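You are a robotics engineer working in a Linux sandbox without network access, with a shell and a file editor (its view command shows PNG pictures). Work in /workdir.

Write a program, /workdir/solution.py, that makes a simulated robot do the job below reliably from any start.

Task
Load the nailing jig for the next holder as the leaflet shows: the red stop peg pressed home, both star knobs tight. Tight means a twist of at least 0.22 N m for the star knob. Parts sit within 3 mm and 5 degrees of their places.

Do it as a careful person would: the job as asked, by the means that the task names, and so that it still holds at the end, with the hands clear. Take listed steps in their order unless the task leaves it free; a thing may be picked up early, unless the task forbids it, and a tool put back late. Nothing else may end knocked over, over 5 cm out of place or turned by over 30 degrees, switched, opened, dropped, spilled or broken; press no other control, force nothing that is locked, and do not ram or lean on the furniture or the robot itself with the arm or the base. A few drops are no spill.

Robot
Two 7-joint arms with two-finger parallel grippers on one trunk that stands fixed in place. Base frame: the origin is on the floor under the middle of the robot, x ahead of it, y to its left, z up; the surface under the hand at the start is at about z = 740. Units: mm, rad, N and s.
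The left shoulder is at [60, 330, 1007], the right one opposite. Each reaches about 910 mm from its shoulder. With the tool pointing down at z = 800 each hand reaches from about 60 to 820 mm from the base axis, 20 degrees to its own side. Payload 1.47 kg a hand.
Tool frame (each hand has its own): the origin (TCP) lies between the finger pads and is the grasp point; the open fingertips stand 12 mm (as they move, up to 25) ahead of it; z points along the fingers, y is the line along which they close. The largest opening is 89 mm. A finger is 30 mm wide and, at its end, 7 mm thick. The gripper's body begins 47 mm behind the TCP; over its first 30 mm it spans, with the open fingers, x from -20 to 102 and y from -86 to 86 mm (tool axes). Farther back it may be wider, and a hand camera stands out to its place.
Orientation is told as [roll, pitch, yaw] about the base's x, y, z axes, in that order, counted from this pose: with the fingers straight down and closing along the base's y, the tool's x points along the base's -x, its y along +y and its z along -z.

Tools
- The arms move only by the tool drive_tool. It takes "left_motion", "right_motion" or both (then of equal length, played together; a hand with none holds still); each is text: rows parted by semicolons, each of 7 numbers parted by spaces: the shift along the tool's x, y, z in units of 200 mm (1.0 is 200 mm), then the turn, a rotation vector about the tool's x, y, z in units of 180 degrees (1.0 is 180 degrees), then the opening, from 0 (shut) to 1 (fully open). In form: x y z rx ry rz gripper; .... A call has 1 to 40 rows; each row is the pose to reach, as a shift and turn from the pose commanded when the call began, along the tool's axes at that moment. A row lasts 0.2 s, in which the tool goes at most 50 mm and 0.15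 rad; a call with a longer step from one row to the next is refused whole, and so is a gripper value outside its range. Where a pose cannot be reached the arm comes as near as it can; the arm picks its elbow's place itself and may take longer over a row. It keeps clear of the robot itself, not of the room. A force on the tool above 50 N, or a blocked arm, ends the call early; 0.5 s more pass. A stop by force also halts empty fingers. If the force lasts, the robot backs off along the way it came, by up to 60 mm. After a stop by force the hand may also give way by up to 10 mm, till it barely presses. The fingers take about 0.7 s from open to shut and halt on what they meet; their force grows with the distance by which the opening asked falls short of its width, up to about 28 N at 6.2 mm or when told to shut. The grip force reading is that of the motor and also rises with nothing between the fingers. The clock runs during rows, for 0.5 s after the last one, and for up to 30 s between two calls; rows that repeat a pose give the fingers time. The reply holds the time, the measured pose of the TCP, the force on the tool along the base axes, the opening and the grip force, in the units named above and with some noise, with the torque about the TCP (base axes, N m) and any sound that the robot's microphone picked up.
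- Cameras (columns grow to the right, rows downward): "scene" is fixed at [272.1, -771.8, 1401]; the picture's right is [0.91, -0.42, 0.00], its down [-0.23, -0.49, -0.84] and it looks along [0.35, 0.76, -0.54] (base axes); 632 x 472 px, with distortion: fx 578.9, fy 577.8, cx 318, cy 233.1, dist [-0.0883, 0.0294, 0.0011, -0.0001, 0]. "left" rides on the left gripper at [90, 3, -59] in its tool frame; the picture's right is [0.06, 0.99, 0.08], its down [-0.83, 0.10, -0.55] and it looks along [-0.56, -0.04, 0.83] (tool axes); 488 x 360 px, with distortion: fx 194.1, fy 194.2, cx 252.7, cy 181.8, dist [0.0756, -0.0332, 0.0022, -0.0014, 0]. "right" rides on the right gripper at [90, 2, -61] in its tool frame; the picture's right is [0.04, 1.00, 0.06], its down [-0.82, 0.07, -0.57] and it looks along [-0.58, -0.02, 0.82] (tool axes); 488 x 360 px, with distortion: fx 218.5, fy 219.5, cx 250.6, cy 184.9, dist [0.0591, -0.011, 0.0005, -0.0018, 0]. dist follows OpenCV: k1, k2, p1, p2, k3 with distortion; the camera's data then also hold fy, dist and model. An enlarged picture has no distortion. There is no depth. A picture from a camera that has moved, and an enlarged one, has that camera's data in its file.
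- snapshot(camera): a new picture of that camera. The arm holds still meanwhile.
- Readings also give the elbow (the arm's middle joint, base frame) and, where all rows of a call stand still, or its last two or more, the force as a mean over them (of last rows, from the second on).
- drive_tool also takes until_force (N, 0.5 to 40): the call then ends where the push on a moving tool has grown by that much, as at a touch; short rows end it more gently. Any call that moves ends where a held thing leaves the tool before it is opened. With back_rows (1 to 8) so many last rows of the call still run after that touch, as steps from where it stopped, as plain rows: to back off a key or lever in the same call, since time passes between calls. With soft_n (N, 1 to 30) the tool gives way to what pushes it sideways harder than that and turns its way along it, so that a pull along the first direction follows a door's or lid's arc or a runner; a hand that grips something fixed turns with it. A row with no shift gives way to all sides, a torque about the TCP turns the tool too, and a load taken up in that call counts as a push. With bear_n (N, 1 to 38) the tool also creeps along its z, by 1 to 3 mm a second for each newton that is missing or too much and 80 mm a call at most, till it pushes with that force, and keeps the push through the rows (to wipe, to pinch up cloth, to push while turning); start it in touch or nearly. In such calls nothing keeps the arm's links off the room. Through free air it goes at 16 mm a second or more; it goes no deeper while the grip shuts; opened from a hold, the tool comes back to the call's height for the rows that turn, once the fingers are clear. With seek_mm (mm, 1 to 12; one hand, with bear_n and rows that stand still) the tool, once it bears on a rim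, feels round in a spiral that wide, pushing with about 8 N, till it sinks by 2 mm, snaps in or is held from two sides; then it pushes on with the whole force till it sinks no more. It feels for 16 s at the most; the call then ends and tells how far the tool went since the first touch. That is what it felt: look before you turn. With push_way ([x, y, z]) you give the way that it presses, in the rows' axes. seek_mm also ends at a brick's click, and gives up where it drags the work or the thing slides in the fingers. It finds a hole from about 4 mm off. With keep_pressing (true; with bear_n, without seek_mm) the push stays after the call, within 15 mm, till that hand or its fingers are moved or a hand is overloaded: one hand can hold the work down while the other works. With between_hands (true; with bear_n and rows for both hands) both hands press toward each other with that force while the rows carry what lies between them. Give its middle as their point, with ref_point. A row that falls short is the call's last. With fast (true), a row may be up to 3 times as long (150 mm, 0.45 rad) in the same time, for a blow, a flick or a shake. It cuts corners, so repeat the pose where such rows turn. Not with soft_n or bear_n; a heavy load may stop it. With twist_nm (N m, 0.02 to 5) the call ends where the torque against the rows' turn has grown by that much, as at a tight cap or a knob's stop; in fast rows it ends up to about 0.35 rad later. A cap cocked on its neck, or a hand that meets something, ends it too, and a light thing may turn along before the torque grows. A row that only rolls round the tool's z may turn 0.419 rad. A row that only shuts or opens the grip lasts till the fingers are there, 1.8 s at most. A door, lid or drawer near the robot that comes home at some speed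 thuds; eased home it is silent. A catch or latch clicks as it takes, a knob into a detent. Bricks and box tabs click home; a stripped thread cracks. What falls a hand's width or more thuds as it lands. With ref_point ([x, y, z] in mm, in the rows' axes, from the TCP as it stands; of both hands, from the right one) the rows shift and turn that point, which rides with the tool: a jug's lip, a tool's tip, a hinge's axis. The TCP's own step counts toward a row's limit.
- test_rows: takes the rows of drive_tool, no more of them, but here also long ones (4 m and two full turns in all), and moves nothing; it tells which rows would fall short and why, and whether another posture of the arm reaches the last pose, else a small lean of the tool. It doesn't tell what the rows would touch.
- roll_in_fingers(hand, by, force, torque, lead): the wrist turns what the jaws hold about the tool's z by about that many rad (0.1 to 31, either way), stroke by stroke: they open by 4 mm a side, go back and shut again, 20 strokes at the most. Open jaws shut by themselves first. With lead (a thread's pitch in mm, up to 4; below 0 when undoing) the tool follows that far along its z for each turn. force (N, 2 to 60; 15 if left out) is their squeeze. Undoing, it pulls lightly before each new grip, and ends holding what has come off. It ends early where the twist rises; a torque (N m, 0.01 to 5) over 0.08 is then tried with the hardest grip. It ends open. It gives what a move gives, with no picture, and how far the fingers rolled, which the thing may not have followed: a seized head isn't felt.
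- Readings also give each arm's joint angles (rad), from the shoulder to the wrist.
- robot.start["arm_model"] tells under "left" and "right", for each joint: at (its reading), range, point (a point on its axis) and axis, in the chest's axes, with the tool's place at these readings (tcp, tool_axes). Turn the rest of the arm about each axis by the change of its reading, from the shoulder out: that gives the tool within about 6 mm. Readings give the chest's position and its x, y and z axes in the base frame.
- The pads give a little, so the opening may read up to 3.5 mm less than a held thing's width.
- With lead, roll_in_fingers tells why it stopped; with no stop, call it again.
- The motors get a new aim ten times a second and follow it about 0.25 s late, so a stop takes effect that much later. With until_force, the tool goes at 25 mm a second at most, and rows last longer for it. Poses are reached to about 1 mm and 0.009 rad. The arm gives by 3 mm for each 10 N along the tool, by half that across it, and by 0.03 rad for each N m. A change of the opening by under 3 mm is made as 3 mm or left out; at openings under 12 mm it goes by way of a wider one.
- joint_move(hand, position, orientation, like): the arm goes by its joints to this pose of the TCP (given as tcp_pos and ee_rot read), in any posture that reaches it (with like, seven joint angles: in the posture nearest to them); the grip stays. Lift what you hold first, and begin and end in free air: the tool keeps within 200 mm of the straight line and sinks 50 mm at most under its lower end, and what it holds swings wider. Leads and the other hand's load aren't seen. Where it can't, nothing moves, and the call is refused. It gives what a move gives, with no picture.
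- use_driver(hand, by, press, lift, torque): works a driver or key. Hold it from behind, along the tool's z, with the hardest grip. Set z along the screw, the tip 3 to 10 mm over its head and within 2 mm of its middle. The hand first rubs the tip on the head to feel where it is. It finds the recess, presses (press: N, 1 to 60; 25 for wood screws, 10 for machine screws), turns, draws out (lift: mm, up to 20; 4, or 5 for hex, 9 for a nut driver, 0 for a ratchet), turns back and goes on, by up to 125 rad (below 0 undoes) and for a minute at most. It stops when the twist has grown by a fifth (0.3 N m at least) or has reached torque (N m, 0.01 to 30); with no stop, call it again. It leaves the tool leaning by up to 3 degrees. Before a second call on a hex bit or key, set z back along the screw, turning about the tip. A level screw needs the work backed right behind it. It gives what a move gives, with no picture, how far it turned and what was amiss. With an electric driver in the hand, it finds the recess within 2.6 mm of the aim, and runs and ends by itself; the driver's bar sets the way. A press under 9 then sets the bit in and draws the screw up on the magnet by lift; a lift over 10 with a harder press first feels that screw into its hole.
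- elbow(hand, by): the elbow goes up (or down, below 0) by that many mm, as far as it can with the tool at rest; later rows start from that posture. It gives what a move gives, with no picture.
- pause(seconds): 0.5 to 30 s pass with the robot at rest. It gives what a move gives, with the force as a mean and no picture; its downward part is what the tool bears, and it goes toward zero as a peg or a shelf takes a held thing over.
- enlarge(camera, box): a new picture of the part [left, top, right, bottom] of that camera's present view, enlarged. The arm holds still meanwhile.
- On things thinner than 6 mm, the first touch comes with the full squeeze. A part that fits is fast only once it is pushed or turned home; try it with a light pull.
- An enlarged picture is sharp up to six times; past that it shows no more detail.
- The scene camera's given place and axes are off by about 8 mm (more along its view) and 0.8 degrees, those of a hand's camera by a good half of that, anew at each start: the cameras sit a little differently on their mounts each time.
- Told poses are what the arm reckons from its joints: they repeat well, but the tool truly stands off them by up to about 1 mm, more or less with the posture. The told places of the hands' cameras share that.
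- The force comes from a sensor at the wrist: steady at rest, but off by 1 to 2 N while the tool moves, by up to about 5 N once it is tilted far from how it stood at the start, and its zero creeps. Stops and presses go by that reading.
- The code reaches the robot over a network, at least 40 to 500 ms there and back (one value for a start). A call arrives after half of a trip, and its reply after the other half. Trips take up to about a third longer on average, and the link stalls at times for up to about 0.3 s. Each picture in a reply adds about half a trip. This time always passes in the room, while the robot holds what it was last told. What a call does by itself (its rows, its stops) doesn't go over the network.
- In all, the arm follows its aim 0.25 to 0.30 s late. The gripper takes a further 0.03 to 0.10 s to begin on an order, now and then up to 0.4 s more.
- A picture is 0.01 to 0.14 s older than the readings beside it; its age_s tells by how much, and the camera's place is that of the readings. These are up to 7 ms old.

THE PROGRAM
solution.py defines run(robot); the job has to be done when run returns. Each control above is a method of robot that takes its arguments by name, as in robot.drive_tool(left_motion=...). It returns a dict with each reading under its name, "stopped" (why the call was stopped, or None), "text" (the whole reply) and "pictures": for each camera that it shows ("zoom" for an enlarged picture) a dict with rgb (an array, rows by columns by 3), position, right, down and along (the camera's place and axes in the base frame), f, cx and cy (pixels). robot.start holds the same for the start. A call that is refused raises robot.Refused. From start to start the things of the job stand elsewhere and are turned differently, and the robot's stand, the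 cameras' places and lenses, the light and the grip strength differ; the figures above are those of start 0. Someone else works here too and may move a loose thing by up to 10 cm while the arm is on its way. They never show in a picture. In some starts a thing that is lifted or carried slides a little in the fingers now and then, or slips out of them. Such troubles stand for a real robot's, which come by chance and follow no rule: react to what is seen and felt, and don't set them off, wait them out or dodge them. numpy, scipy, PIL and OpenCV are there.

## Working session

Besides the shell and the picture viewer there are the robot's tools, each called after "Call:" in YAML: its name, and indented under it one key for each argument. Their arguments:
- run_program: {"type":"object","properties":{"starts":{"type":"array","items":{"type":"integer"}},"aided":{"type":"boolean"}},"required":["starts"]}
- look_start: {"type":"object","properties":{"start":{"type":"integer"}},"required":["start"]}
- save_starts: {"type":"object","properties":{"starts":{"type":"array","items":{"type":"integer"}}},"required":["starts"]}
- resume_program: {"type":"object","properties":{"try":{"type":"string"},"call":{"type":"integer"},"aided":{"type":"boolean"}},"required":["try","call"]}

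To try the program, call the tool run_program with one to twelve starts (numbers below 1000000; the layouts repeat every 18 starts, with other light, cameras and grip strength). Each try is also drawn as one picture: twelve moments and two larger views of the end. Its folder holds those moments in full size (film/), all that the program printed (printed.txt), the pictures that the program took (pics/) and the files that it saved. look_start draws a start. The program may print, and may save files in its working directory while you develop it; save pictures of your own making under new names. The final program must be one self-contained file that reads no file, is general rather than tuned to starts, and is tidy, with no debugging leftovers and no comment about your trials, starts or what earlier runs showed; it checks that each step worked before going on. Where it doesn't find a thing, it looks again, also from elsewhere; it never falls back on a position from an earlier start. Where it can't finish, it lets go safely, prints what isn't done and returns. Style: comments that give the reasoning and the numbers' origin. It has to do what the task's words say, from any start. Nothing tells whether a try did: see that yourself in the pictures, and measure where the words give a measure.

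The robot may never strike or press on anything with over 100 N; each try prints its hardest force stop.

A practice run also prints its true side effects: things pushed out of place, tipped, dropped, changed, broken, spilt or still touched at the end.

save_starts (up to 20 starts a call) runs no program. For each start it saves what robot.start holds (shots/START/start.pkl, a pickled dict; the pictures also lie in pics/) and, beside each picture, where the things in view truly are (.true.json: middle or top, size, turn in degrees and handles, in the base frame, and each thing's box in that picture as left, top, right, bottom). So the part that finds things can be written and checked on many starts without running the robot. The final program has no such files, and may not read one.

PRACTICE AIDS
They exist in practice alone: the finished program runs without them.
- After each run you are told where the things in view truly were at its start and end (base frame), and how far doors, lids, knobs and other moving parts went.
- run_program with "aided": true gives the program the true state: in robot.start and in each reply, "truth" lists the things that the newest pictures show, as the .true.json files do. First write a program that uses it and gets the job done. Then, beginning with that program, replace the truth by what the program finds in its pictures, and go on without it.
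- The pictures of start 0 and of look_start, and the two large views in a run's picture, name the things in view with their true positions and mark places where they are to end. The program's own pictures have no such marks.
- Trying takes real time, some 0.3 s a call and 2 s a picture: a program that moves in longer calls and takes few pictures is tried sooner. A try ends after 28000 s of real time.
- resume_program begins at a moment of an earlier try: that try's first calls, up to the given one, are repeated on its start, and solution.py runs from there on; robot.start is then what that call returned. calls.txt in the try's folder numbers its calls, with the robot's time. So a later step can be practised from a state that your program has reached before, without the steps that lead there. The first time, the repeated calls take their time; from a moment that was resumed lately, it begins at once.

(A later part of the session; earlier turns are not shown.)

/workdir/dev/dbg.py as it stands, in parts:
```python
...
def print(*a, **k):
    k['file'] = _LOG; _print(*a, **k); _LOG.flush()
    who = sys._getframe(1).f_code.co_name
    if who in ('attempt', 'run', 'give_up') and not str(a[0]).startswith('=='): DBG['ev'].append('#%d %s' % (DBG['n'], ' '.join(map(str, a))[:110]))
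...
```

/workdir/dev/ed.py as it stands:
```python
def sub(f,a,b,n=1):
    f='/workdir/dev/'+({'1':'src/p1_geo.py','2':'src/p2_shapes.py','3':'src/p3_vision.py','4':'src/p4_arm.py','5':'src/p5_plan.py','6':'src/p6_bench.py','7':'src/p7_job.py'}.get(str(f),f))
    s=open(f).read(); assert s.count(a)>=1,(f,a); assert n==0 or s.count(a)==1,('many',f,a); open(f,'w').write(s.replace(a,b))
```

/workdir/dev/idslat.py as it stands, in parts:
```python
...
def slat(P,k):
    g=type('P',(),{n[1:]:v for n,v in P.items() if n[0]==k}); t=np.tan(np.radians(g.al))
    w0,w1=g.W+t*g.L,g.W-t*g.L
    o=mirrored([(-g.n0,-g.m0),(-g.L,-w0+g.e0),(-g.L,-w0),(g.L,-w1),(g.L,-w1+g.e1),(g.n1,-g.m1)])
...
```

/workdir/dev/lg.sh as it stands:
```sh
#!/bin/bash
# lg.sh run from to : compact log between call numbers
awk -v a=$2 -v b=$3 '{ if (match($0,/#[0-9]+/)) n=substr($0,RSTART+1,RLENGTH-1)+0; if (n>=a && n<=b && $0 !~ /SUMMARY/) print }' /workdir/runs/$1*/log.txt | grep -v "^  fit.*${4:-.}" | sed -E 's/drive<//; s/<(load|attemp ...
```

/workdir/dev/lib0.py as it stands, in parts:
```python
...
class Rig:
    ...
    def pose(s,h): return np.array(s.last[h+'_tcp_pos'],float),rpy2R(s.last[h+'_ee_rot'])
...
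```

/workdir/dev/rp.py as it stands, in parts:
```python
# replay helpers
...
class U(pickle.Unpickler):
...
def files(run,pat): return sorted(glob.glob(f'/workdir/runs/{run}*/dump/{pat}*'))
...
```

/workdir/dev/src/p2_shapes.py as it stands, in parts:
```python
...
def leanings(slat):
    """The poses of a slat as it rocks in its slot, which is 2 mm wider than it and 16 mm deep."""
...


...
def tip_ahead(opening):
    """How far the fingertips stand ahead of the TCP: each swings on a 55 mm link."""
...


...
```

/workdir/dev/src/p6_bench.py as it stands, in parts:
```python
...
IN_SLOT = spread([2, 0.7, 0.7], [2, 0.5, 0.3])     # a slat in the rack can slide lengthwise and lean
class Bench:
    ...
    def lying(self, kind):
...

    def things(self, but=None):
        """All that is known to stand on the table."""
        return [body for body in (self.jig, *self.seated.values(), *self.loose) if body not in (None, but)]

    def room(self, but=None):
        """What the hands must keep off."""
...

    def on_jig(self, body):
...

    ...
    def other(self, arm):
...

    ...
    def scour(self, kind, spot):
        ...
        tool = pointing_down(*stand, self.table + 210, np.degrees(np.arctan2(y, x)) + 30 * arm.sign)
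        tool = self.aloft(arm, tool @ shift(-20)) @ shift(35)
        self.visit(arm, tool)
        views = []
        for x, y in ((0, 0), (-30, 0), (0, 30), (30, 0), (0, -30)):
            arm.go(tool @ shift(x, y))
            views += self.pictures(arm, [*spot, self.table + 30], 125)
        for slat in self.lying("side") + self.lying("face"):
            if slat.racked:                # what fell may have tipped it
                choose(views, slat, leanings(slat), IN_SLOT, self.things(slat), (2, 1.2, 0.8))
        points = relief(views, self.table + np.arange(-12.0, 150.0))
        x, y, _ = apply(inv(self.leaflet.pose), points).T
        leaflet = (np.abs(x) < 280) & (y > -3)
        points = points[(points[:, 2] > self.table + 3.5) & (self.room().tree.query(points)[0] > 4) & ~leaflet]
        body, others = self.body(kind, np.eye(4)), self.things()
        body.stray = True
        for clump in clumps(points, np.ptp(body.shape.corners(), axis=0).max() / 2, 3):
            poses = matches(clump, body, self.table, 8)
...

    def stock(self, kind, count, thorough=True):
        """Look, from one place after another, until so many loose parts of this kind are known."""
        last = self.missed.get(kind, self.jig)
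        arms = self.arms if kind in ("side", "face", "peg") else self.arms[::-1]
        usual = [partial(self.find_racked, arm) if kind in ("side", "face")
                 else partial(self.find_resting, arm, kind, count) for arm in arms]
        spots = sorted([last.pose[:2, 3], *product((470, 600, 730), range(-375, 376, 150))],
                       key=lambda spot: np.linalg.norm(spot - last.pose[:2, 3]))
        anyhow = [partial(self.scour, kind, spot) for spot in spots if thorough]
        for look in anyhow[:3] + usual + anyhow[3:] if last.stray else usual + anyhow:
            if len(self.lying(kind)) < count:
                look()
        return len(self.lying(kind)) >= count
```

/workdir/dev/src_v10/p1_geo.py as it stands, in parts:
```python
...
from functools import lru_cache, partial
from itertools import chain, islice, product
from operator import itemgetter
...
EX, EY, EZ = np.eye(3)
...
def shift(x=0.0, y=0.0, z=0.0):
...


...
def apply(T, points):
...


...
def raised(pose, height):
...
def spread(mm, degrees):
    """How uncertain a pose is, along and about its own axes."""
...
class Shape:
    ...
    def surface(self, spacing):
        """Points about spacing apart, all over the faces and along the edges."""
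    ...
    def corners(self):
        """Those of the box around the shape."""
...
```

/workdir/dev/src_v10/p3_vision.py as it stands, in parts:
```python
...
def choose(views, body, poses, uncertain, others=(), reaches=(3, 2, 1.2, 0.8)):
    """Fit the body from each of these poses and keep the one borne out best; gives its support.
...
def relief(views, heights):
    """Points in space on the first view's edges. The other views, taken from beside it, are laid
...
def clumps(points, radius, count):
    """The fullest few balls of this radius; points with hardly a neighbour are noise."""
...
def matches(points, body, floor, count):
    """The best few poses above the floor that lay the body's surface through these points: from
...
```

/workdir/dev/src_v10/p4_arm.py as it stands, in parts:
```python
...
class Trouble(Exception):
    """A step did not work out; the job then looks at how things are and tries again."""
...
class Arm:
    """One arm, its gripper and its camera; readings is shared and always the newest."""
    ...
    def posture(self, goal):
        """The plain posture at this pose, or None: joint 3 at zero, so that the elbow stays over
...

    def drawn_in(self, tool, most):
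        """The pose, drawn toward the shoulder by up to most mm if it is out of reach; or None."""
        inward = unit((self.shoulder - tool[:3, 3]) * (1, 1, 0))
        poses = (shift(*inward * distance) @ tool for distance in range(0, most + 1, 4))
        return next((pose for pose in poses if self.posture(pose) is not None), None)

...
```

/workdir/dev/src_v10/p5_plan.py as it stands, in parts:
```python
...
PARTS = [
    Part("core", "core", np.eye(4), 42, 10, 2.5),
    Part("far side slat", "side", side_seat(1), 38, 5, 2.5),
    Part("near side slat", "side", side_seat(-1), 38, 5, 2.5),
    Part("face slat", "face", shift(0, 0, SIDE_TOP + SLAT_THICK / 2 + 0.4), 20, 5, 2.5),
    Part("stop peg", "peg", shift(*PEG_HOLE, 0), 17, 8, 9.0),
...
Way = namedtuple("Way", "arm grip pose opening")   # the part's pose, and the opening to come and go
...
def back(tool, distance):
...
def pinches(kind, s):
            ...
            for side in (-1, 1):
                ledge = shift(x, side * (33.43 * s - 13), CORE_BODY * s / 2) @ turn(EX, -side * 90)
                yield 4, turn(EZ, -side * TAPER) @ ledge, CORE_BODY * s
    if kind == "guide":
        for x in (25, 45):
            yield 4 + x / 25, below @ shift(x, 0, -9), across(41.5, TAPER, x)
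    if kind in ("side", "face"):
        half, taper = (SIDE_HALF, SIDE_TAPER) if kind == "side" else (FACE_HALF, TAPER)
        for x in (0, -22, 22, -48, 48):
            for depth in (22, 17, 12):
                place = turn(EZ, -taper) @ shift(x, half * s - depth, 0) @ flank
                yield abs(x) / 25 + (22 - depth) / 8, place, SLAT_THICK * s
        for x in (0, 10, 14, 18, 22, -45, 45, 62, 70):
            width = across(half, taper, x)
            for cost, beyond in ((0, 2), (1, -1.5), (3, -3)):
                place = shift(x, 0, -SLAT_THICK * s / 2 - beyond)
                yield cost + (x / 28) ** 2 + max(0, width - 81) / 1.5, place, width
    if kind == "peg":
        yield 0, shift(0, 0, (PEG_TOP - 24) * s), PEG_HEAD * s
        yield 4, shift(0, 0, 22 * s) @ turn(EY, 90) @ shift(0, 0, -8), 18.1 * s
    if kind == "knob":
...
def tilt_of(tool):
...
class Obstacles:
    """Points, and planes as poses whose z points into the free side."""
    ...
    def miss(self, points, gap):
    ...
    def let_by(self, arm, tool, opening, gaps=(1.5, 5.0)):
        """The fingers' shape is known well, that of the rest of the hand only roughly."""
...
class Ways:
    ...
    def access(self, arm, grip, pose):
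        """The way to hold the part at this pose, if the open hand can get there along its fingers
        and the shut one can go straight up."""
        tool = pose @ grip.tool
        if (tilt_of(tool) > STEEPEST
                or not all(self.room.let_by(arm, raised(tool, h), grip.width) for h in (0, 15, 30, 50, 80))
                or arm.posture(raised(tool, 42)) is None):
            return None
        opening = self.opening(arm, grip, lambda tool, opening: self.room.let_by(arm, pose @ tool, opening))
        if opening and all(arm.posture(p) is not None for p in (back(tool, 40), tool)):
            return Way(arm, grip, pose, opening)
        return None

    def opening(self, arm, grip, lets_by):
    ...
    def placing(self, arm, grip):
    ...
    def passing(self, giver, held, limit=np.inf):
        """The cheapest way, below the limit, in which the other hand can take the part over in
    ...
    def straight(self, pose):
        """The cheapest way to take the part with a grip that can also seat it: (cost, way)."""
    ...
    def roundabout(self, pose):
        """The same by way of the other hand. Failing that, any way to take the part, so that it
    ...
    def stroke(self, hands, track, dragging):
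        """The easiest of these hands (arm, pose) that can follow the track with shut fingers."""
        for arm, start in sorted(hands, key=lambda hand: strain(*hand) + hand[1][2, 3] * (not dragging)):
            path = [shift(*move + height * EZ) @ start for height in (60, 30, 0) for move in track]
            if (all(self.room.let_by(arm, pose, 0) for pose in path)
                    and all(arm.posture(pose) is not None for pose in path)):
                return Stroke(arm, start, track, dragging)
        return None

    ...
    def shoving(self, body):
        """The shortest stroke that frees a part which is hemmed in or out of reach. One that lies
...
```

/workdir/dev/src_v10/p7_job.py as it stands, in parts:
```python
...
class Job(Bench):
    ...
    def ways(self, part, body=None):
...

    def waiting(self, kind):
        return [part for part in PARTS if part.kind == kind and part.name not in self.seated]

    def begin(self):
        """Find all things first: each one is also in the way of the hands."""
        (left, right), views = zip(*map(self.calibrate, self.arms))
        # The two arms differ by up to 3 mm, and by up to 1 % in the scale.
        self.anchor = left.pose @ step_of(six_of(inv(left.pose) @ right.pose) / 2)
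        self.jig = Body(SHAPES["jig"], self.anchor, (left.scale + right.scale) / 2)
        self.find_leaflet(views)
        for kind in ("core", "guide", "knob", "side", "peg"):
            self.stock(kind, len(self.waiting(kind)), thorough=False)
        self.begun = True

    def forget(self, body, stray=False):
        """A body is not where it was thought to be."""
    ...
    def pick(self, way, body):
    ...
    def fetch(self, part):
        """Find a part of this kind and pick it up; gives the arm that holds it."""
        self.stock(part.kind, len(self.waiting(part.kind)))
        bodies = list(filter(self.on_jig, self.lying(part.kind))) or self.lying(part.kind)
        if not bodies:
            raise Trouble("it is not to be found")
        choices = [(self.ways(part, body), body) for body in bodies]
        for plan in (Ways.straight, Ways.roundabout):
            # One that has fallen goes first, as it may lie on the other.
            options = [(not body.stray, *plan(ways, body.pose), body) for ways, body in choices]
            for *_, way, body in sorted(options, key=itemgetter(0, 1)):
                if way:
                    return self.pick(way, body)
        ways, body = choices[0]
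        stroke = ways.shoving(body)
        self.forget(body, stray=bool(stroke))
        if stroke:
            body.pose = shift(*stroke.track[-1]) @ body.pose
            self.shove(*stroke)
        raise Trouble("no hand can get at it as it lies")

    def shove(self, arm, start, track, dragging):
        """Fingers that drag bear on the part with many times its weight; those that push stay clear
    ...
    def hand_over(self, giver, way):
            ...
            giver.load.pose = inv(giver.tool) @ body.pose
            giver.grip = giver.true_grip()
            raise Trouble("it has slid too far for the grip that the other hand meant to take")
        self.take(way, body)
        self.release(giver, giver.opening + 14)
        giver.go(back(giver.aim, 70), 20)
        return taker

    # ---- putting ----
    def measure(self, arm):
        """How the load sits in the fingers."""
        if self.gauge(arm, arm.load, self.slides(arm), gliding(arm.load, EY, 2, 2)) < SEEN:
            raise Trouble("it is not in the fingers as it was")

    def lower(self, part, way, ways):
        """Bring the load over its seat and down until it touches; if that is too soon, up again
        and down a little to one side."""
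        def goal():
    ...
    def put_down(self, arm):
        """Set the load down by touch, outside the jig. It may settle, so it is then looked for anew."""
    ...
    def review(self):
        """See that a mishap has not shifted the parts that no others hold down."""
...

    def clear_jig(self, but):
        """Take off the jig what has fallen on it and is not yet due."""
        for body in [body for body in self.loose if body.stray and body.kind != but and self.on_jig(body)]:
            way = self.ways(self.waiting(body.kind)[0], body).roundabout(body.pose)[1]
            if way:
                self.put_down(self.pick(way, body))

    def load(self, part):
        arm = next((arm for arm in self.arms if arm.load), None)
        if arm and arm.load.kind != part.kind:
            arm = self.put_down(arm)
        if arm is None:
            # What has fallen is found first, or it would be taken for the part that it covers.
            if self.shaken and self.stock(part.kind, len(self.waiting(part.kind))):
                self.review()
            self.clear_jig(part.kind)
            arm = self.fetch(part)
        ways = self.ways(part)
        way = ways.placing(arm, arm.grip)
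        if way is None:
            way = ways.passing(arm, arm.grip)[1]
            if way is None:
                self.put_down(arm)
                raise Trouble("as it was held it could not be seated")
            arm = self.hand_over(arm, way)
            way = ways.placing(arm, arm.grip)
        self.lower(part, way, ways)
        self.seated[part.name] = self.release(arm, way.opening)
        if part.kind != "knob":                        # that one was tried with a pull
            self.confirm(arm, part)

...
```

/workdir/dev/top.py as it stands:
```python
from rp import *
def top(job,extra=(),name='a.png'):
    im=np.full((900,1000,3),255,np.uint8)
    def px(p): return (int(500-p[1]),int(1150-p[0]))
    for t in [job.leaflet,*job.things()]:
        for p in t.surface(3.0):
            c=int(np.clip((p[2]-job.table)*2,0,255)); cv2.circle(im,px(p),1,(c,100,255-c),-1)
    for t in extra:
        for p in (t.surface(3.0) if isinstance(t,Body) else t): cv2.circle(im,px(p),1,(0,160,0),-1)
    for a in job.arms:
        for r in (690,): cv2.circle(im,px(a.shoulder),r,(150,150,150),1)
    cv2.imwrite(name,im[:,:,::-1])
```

View /workdir/dev/a.png

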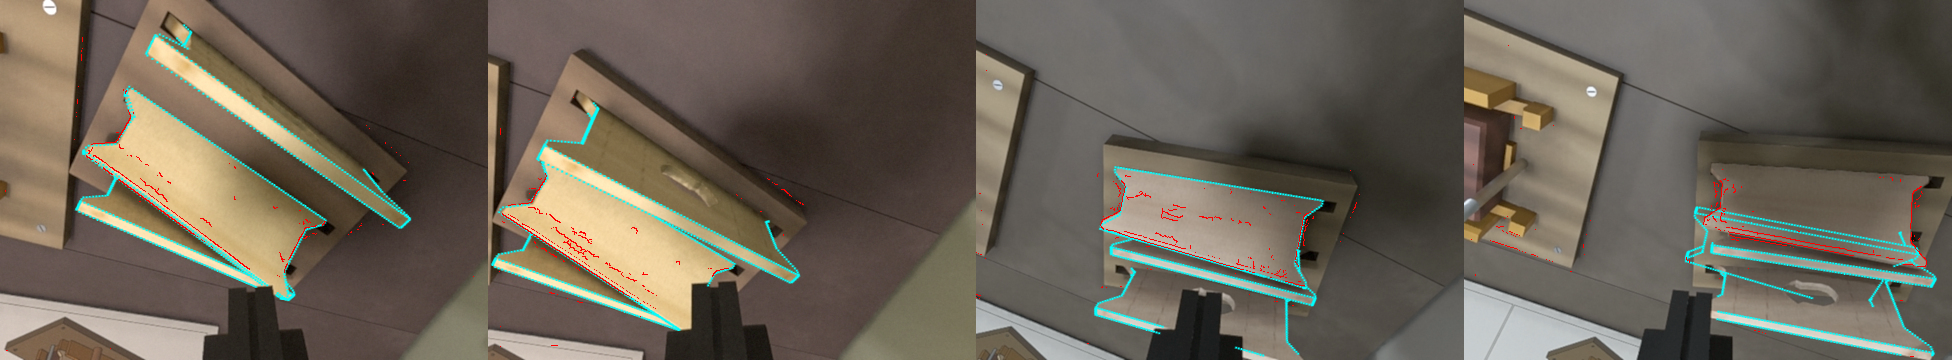

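```bash
cd /workdir/dev; python - <<'E'
from ed import sub
sub(6,'''            if slat.racked:                # what fell may have tipped it
''','''            if slat.racked and np.linalg.norm(slat.pose[:2, 3] - spot) < 120:      # what fell may have tipped it
''')
sub(5,'''        for x in (0, -22, 22, -48, 48):''','''        for x in (0, -22, 22, -48, 48, -70, 70):''')
sub(5,'''(0, 10, 14, 18, 22, -45, 45, 62, 70)''','''(0, 10, 14, 18, 22, -45, 45, 62, -70, 70)''')
sub(4,'''    def drawn_in(self''','''    def follows(self, poses):
        """Whether the arm can come down from over all things and go through these poses. With the
        hand nearly in line with the forearm the wrist would whirl round, and throw the elbow out."""
        over = raised(poses[0], 130)
        over[:2, 3] += 0.1 * (self.shoulder - over[:3, 3])[:2]
        postures = list(takewhile(lambda joints: joints is not None, map(self.posture, [*poses, over])))
        return len(postures) > len(poses) and np.ptp(postures, axis=0)[4:].max() < 0.9

    def drawn_in(self''')
sub(1,'chain, islice, product','chain, islice, product, takewhile')
sub(5,'''        if opening and all(arm.posture(p) is not None for p in (back(tool, 40), tool)):
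            return Way(arm, grip, pose, opening)
        return None
''','''        return Way(arm, grip, pose, opening) if opening and arm.follows([tool, back(tool, 40)]) else None
''')
sub(5,'''            path = [shift(*move + height * EZ) @ start for height in (60, 30, 0) for move in track]
            if (all(self.room.let_by(arm, pose, 0) for pose in path)
                    and all(arm.posture(pose) is not None for pose in path)):
''','''            path = [shift(*move + height * EZ) @ start for height in (0, 60, 30) for move in track]
            if all(self.room.let_by(arm, pose, 0) for pose in path) and arm.follows(path):
''')
E
cat > t.py <<'E'
from top import *
import itertools
# effect of follows() on the usual plans
_f=Arm.follows; R=[]
def f(self,poses):
    r=_f(self,poses)
    if all(self.posture(p) is not None for p in poses):
        over = raised(poses[0], 130); over[:2, 3] += 0.1 * (self.shoulder - over[:3, 3])[:2]
        q=self.posture(over)
        R.append((r,self.side,poses[0][:3,3].round(),round(tilt_of(poses[0])),None if q is None else np.ptp([q,*map(self.posture,poses)],axis=0)[4:]))
    return r
Arm.follows=f
for run in sorted(glob.glob('/workdir/runs/039*')):
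    for k,part in ((1,0),(2,1),(3,2),(4,3),(5,4),(7,5),(8,6),(10,7)):
        fs=sorted(glob.glob(run+'/ck%d_*'%k),key=lambda f:int(f.split('_')[-1][:-4]))
        if not fs: continue
        job=U(open(fs[0],'rb')).load()[2]; part=PARTS[part]
        for b in job.lying(part.kind):
            w=job.ways(part,b); n=len(R)
            c,way=w.straight(b.pose)
            if not way: c,way=w.roundabout(b.pose)
            bad=[r for r in R[n:] if not r[0]]
            if bad or c==np.inf: print(run[-7:],part.name,'%.1f'%c,len(R)-n,len(bad),bad[:2])
print(len(R),np.percentile([r[4].max() for r in R if r[4] is not None],(50,90,99,100)))
E
time python t.py
```

```text
start57 left knob inf 386 8 [(False, 'right', array([ 597., -178.,  762.]), 0, None), (False, 'right', array([ 597., -178.,  762.]), 0, None)]
start74 left knob inf 392 0 []
start75 left knob inf 386 0 []
3503 [0.21 0.25 0.34 0.41]
real	9m4.359s
user	9m15.977s
sys	0m0.096s
```

```bash
cd /workdir/dev; for s in 57 74 75; do grep -A8 "== step 8" /workdir/runs/039_start$s/log.txt | grep -E "WAY|step" | cut -c1-200;  grep -A4 "== step 10" /workdir/runs/039_start$s/log.txt | grep -E "WAY|step" | cut -c1-200; done
```

```text
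== step 8 seat the left knob call #291 cpu 93
  WAY straight ('left', 'cost 0.0', 'w 33.9 op 57.9', 'tips', array([0., 0., 4.]), 'tilt 0 yaw -77') cpu 0.3
  WAY straight None cpu 73.8
== step 8 seat the left knob call #299 cpu 170
  WAY straight None cpu 64.7
== step 8 seat the left knob call #317 cpu 243
  WAY straight None cpu 58.9
== step 10 seat the right knob call #366 cpu 330
  WAY straight ('right', 'cost 0.0', 'w 33.9 op 57.9', 'tips', array([0., 0., 4.]), 'tilt 0 yaw -33') cpu 0.2
== step 8 seat the left knob call #291 cpu 91
  WAY straight ('left', 'cost 0.0', 'w 34.7 op 58.7', 'tips', array([0., 0., 4.]), 'tilt 0 yaw -61') cpu 0.3
  WAY straight None cpu 76.4
== step 8 seat the left knob call #305 cpu 171
== step 10 seat the right knob call #365 cpu 272
  WAY straight ('right', 'cost 0.0', 'w 34.7 op 58.7', 'tips', array([0., 0., 4.]), 'tilt 0 yaw -17') cpu 0.2
== step 8 seat the left knob call #288 cpu 93
  WAY straight ('left', 'cost 0.0', 'w 34.0 op 58.0', 'tips', array([0., 0., 4.]), 'tilt 0 yaw -77') cpu 0.2
  WAY straight None cpu 75.4
== step 10 seat the right knob call #328 cpu 188
  WAY straight ('right', 'cost 0.0', 'w 34.0 op 58.0', 'tips', array([0., 0., 4.]), 'tilt 0 yaw -31') cpu 0.2
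== step 10 seat the right knob call #336 cpu 191
```

```bash
cd /workdir/dev; python - <<'E'
from ed import sub
sub(7,'''        ways, body = choices[0]
        stroke = ways.shoving(body)
        self.forget(body, stray=bool(stroke))
''','''        ways, body = max(choices, key=lambda choice: choice[1].stray)
        # The knuckles need 45 mm of room beside it. It may lean on what is taken away.
        beside = Obstacles(body.surface(3.0))
        stroke = (not self.clear(part.kind, lambda other: not beside.miss(other.surface(3.0), 45))
                  and ways.shoving(body))
        self.forget(body, stray=bool(stroke))
''')
sub(7,'''    def clear_jig(self, but):
        """Take off the jig what has fallen on it and is not yet due."""
        for body in [body for body in self.loose if body.stray and body.kind != but and self.on_jig(body)]:
            way = self.ways(self.waiting(body.kind)[0], body).roundabout(body.pose)[1]
            if way:
                self.put_down(self.pick(way, body))

''','''    def clear(self, due, hinders):
        """Move one part that is in the way of the kind that is due to a free spot; True if it was done."""
        for body in self.loose:
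            if body.kind != due and self.waiting(body.kind) and hinders(body):
                ways = self.ways(self.waiting(body.kind)[0], body)
                way = ways.straight(body.pose)[1] or ways.roundabout(body.pose)[1]
                if way:
                    body.stray = True                  # so that it is not put back there
                    self.put_down(self.regrip(self.pick(way, body), ways))
                    self.stock(body.kind)
                    return True
        return False

''')
sub(7,'''            if self.shaken and self.stock(part.kind, len(self.waiting(part.kind))):
                self.review()
            self.clear_jig(part.kind)
            arm = self.fetch(part)
        ways = self.ways(part)
        way = ways.placing(arm, arm.grip)
        if way is None:
            way = ways.passing(arm, arm.grip)[1]
            if way is None:
                self.put_down(arm)
                raise Trouble("as it was held it could not be seated")
            arm = self.hand_over(arm, way)
            way = ways.placing(arm, arm.grip)
''','''            if self.shaken and self.stock(part.kind):
                self.review()
            self.clear(part.kind, lambda body: body.stray and self.on_jig(body))
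            arm = self.fetch(part)
        ways = self.ways(part)
        arm = self.regrip(arm, ways)
        way = ways.placing(arm, arm.grip)
        if way is None:
            self.put_down(arm)
            raise Trouble("as it was held it could not be seated")
''')
sub(7,'''    # ---- putting ----
''','''    def regrip(self, arm, ways):
        """Pass the load on if only the other hand can seat it; gives the arm that then holds it."""
        way = not ways.placing(arm, arm.grip) and ways.passing(arm, arm.grip)[1]
        return self.hand_over(arm, way) if way else arm

    # ---- putting ----
''')
sub(7,'''    def waiting(self, kind):
        return [part for part in PARTS if part.kind == kind and part.name not in self.seated]

''','')
sub(6,'''    def things(self, but=None):''','''    def waiting(self, kind):
        return [part for part in PARTS if part.kind == kind and part.name not in self.seated]

    def things(self, but=None):''')
sub(7,'self.stock(kind, len(self.waiting(kind)), thorough=False)','self.stock(kind, thorough=False)')
sub(7,'self.stock(part.kind, len(self.waiting(part.kind)))','self.stock(part.kind)')
sub(6,'''    def stock(self, kind, count, thorough=True):
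        """Look, from one place after another, until so many loose parts of this kind are known."""
        last = self.missed.get(kind, self.jig)
''','''    def stock(self, kind, thorough=True):
        """Look, from one place after another, until all loose parts of this kind are known."""
        last, count = self.missed.get(kind, self.jig), len(self.waiting(kind))
''')
sub(4,'.max() < 0.9','.max() < 0.8')
E
grep -n "stock(" src/*; cat > t.py <<'E'
from top import *
for run,n in [a.split(':') for a in sys.argv[1:]]:
    f=files(run,n+'_relief')[0]
    d=load(f); self=d['job']; views=d['views']
    for slat in self.lying("side") + self.lying("face"):
        if slat.racked: choose(views, slat, leanings(slat), IN_SLOT, self.things(slat), (2, 1.2, 0.8))
    points = relief(views, d['heights'])
    points = points[(points[:, 2] > self.table + 3.5) & (self.room().tree.query(points)[0] > 4)]
    body, others = self.body(d['kind'], np.eye(4)), self.things()
    for clump in clumps(points, np.ptp(body.shape.corners(), axis=0).max() / 2, 1):
        s=choose(views[:3], body, matches(clump, body, self.table, 8), spread(3, 3), others, (4, 3, 2, 1.2))
    self.loose.append(body); print(run,'%.2f'%s)
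    for rnd in (0,1):
      for b in self.lying('side')+self.lying('face'):
        w=self.ways(self.waiting(b.kind)[0],b); c,way=w.straight(b.pose); how='straight'
        if not way: c,way=w.roundabout(b.pose); how='round'
        print('  ',rnd,b.kind,b.racked,b.pose[:3,3],how,c,way and (way.arm.side,way.grip.width,apply(way.grip.tool,[0,0,tip_ahead(way.grip.width)]),tilt_of(b.pose@way.grip.tool)))
      self.loose=[b for b in self.loose if b.kind!='face']
E
ls /workdir/runs/044_start{94,95,97,104,105}/dump | grep -E "relief|:" | head -80 | tr '\n' ' '; time python t.py 044_start99:114 044_start100:152 044_start94:114 044_start97:114 044_start104:115
```

```text
src/p6_bench.py:322:    def stock(self, kind, thorough=True):
src/p7_job.py:30:            self.stock(kind, thorough=False)
src/p7_job.py:80:        self.stock(part.kind)
src/p7_job.py:266:                    self.stock(body.kind)
src/p7_job.py:276:            if self.shaken and self.stock(part.kind):
/workdir/runs/044_start104/dump: 115_relief_side.pkl 178_relief_side.pkl 200_relief_side.pkl 222_relief_side.pkl 251_relief_side.pkl 354_relief_face.pkl 367_relief_face.pkl /workdir/runs/044_start105/dump: 112_relief_side.pkl 123_relief_side.pkl 186_relief_side.pkl 208_relief_side.pkl 231_relief_side.pkl 242_relief_side.pkl 253_relief_side.pkl 316_relief_side.pkl 327_relief_side.pkl 338_relief_side.pkl 349_relief_side.pkl 362_relief_side.pkl 373_relief_side.pkl 384_relief_side.pkl 404_relief_side.pkl 427_relief_side.pkl 450_relief_side.pkl 472_relief_side.pkl 494_relief_side.pkl 517_relief_side.pkl /workdir/runs/044_start94/dump: 114_relief_side.pkl 150_relief_side.pkl 170_relief_side.pkl 185_relief_side.pkl 222_relief_side.pkl 279_relief_side.pkl 301_relief_side.pkl 323_relief_side.pkl 345_relief_side.pkl 367_relief_side.pkl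 389_relief_side.pkl 410_relief_side.pkl 431_relief_side.pkl 452_relief_side.pkl 473_relief_side.pkl 494_relief_side.pkl /workdir/runs/044_start95/dump: 114_relief_side.pkl 210_relief_side.pkl 241_relief_side.pkl 266_relief_side.pkl 290_relief_side.pkl 303_relief_side.pkl 328_relief_side.pkl 352_relief_side.pkl 377_relief_side.pkl 401_relief_side.pkl 426_relief_side.pkl 448_relief_side.pkl 472_relief_side.pkl 483_relief_side.pkl /workdir/runs/044_start97/dump: 114_relief_side.pkl 183_relief_side.pkl 205_relief_side.pkl 227_relief_side.pkl 249_relief_side.pkl 271_relief_side.pkl 282_relief_side.pkl 295_relief_side.pkl 322_relief_side.pkl 344_relief_side.pkl 355_relief_side.pkl 368_relief_side.pkl 393_relief_side.pkl 415_relief_side.pkl 426_relief_side.pkl 448_relief_side.pkl 469_relief_side.pkl 491_relief_side.pkl 044_start99 0.55
   0 side True [697.32 161.39 781.41] straight 9.612423715050321 ('left', np.float64(7.659973368216249), array([-68.83,  20.76,   0.  ]), np.float64(7.616668680597452))
   0 side False [666.95 165.25 786.46] round inf None
   0 face True [610.49 197.95 794.46] round 7.9401072607940435 ('left', np.float64(7.659973368216249), array([-20.24,  22.24,   0.  ]), np.float64(10.49515363774271))
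   1 side True [697.32 161.39 781.41] straight 9.40534915439247 ('left', np.float64(7.659973368216249), array([-68.83,  20.76,   0.  ]), np.float64(7.616668680597452))
   1 side False [666.95 165.25 786.46] round inf None
044_start100 0.72
   0 side True [612.13 314.27 776.23] round inf None
   0 side False [587.94 297.58 781.76] round inf None
   0 face True [650.69 328.29 788.08] round 6.48136683493656 ('left', np.float64(7.127675163801663), array([-46.39,  21.44,   0.  ]), np.float64(0.8746439019428047))
   1 side True [612.13 314.27 776.23] round inf None
   1 side False [587.94 297.58 781.76] round inf None
044_start94 0.61
   0 side True [720.84 180.38 773.41] round 18.335738498396765 ('left', np.float64(7.455187666130039), array([-68.88,  20.  ,   0.  ]), np.float64(28.457258753268924))
   0 side False [695.31 192.08 780.74] round inf None
   0 face True [629.32 190.89 786.93] round 6.296573070267296 ('left', np.float64(7.455187666130039), array([-20.33,  21.11,   0.  ]), np.float64(10.60452606094419))
   1 side True [720.84 180.38 773.41] round 19.03855216369445 ('left', np.float64(7.455187666130039), array([-68.88,  20.  ,   0.  ]), np.float64(28.457258753268924))
   1 side False [695.31 192.08 780.74] round 17.70275694940672 ('left', np.float64(65.92216905692807), array([-70.  ,   0.  ,   0.73]), np.float64(31.87948332294253))
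044_start97 0.63
   0 side True [646.44 267.92 778.1 ] straight 8.777758097917003 ('left', np.float64(6.978133322119076), array([-68.99,  18.24,   0.  ]), np.float64(5.199639635766473))
   0 side False [583.93 245.87 783.13] round inf None
   0 face True [609.37 259.79 789.5 ] round 7.048887202080429 ('left', np.float64(6.978133322119076), array([-46.46,  20.61,   0.  ]), np.float64(8.969683231217093))
   1 side True [646.44 267.92 778.1 ] straight 6.2384429338177005 ('left', np.float64(6.978133322119076), array([0.24, 3.86, 0.  ]), np.float64(13.80416298244678))
   1 side False [583.93 245.87 783.13] round inf None
044_start104 0.62
   0 side True [568.75 326.17 781.85] straight 3.727683980989782 ('left', np.float64(7.166549737986617), array([0.6 , 9.55, 0.  ]), np.float64(3.076698449548476))
   0 side False [692.09 332.25 764.6 ] round inf None
   0 face True [612.22 326.84 795.43] round 7.416008235309896 ('left', np.float64(7.166549737986617), array([-46.38,  21.65,   0.  ]), np.float64(0.5797122946103637))
   1 side True [568.75 326.17 781.85] straight 3.042015929969756 ('left', np.float64(7.166549737986617), array([0.29, 4.56, 0.  ]), np.float64(3.076698449548476))
   1 side False [692.09 332.25 764.6 ] round inf None
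real	2m8.808s
user	2m17.807s
sys	0m1.401s
```

```bash
cd /workdir/dev; W=170 ./lg.sh 044_start100 440 572 | grep -v "go<scour" | grep -E "is_there|Could|WAY|shove|take|EXAM" | tail -40
```

```text
 see #451 is_there side 0.28 at [791.8 -458.5 761.4] yaw 173.1 moved [-10.23 8.26 1.61] [-65.64 11.14 -2.52] 
 see #464 is_there side 0.30 at [564.1 -494.1 774.4] yaw 178.4 moved [0.41 -0.57 -1.27] [0.14 -2.16 -179.9] 
 see #466 is_there side 0.29 at [703.8 -488.4 775.3] yaw 5.7 moved [0.56 -0.48 0.63] [0.33 -0.15 -179.61] 
 see #479 is_there side 0.28 at [597.9 -491.7 782.9] yaw 177.6 moved [0.48 -0.45 0.11] [-1.97 -1.73 179.56] 
 see #492 is_there side 0.30 at [820.7 -485.6 772.5] yaw 5.6 moved [-27.99 -4.06 4.1] [-0.04 -1.57 179.71] 
 see #494 is_there side 0.26 at [605.2 -437.7 740.6] yaw -174.4 moved [-0.02 0.19 0.39] [0.09 -0.35 179.92] 
 WAY straight ('left', 'cost 1.0', 'w 7.1 op 23.1', 'tips', array([0.6, 9.4, 0.]), 'tilt 7 yaw -70') cpu 0.3
 #503 t715 l go<take<pick [616.8 305.9 844.3] yaw -69.6 tilt 7.3 F [0.1 0.2 -0.1] op 22.8 uf5 
 #506 t716 l go<take<pick [616.7 306.7 839.2] yaw -69.6 tilt 7.3 F [0.2 0. 0.] op 22.8 uf5 
 #507 t720 l feel<take<pick [615.8 309.9 809.1] yaw -69.6 tilt 7.3 F [0.4 0.3 0.] op 22.8 uf5 
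 #508 t721 l open_to<take<pick [615.2 309.1 808.9] yaw -69.9 tilt 7.0 F [-2.4 -0.6 -0.3] op 7.1 
 WAY placing ('left', 'cost 1.0', 'w 7.1 op 31.1', 'tips', array([0.6, 9.4, 0.]), 'tilt 0 yaw -93') cpu 0.1
 EXAMINE #528 far side slat (array([0.34, 0.1 , -0.73]), '0.4')
 see #556 is_there side 0.72 at [586.8 299.7 770.] yaw -66.0 moved [-0.05 0.17 0.4] [0.28 1.85 179.93] 
 WAY straight None cpu 0.1
 WAY roundabout ('left', 'cost 1.4', 'w 52.4 op 62.4', 'tips', array([18. , 0. , 2.1]), 'tilt 1 yaw -66') cpu 11.3
 #561 t824 l go<take<pick [594.2 282.5 825.2] yaw -65.7 tilt 1.8 F [0.2 0. 0.1] op 62.4 uf5 
 #564 t825 l go<take<pick [594.9 283. 819.9] yaw -65.8 tilt 0.8 F [0.1 -0.1 0.2] op 62.4 uf5 
 #565 t828 l feel<take<pick [594.8 283.2 789.7] yaw -65.8 tilt 0.8 F [0.2 0.1 -0.2] op 62.4 uf5 
 #566 t829 l open_to<take<pick [594.7 283.2 789.8] yaw -65.8 tilt 0.8 F [0.1 0.1 0.2] op 53.2 
Could not seat the near side slat: it has slipped out of the fingers.
```

```bash
cd /workdir/dev; python - <<'E'
from ed import sub
sub(7,'''        """Find a part of this kind and pick it up; gives the arm that holds it."""
        self.stock(part.kind)
''','''        """Pick up a part of this kind and give the arm that holds it; or else make it easier to get at."""
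''')
sub(7,'''            self.shove(*stroke)
        raise''','''            self.shove(*stroke)
        if self.failures > 2 and self.lying(part.kind):
            return self.fetch(part)                    # its twin, then: the fingers go in by touch
        raise''')
sub(7,'''            if self.shaken and self.stock(part.kind):''','''            if self.stock(part.kind) and self.shaken:''')
E
sed -n 76,105p src/p7_job.py; ./mk.sh "extra=open('/workdir/dev/x_drop.py').read(), drop=[2], H=70, until=5"
```

```text
        return arm

    def fetch(self, part):
        """Pick up a part of this kind and give the arm that holds it; or else make it easier to get at."""
        bodies = list(filter(self.on_jig, self.lying(part.kind))) or self.lying(part.kind)
        if not bodies:
            raise Trouble("it is not to be found")
        choices = [(self.ways(part, body), body) for body in bodies]
        for plan in (Ways.straight, Ways.roundabout):
            # One that has fallen goes first, as it may lie on the other.
            options = [(not body.stray, *plan(ways, body.pose), body) for ways, body in choices]
            for *_, way, body in sorted(options, key=itemgetter(0, 1)):
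                if way:
                    return self.pick(way, body)
        ways, body = max(choices, key=lambda choice: choice[1].stray)
        # The knuckles need 45 mm of room beside it. It may lean on what is taken away.
        beside = Obstacles(body.surface(3.0))
        stroke = (not self.clear(part.kind, lambda other: not beside.miss(other.surface(3.0), 45))
                  and ways.shoving(body))
        self.forget(body, stray=bool(stroke))
        if stroke:
            body.pose = shift(*stroke.track[-1]) @ body.pose
            self.shove(*stroke)
        if self.failures > 2 and self.lying(part.kind):
            return self.fetch(part)                    # its twin, then: the fingers go in by touch
        raise Trouble("no hand can get at it as it lies")

    def shove(self, arm, start, track, dragging):
        """Fingers that drag bear on the part with many times its weight; those that push stay clear
        of what is below them."""
2247 ../solution.py
```

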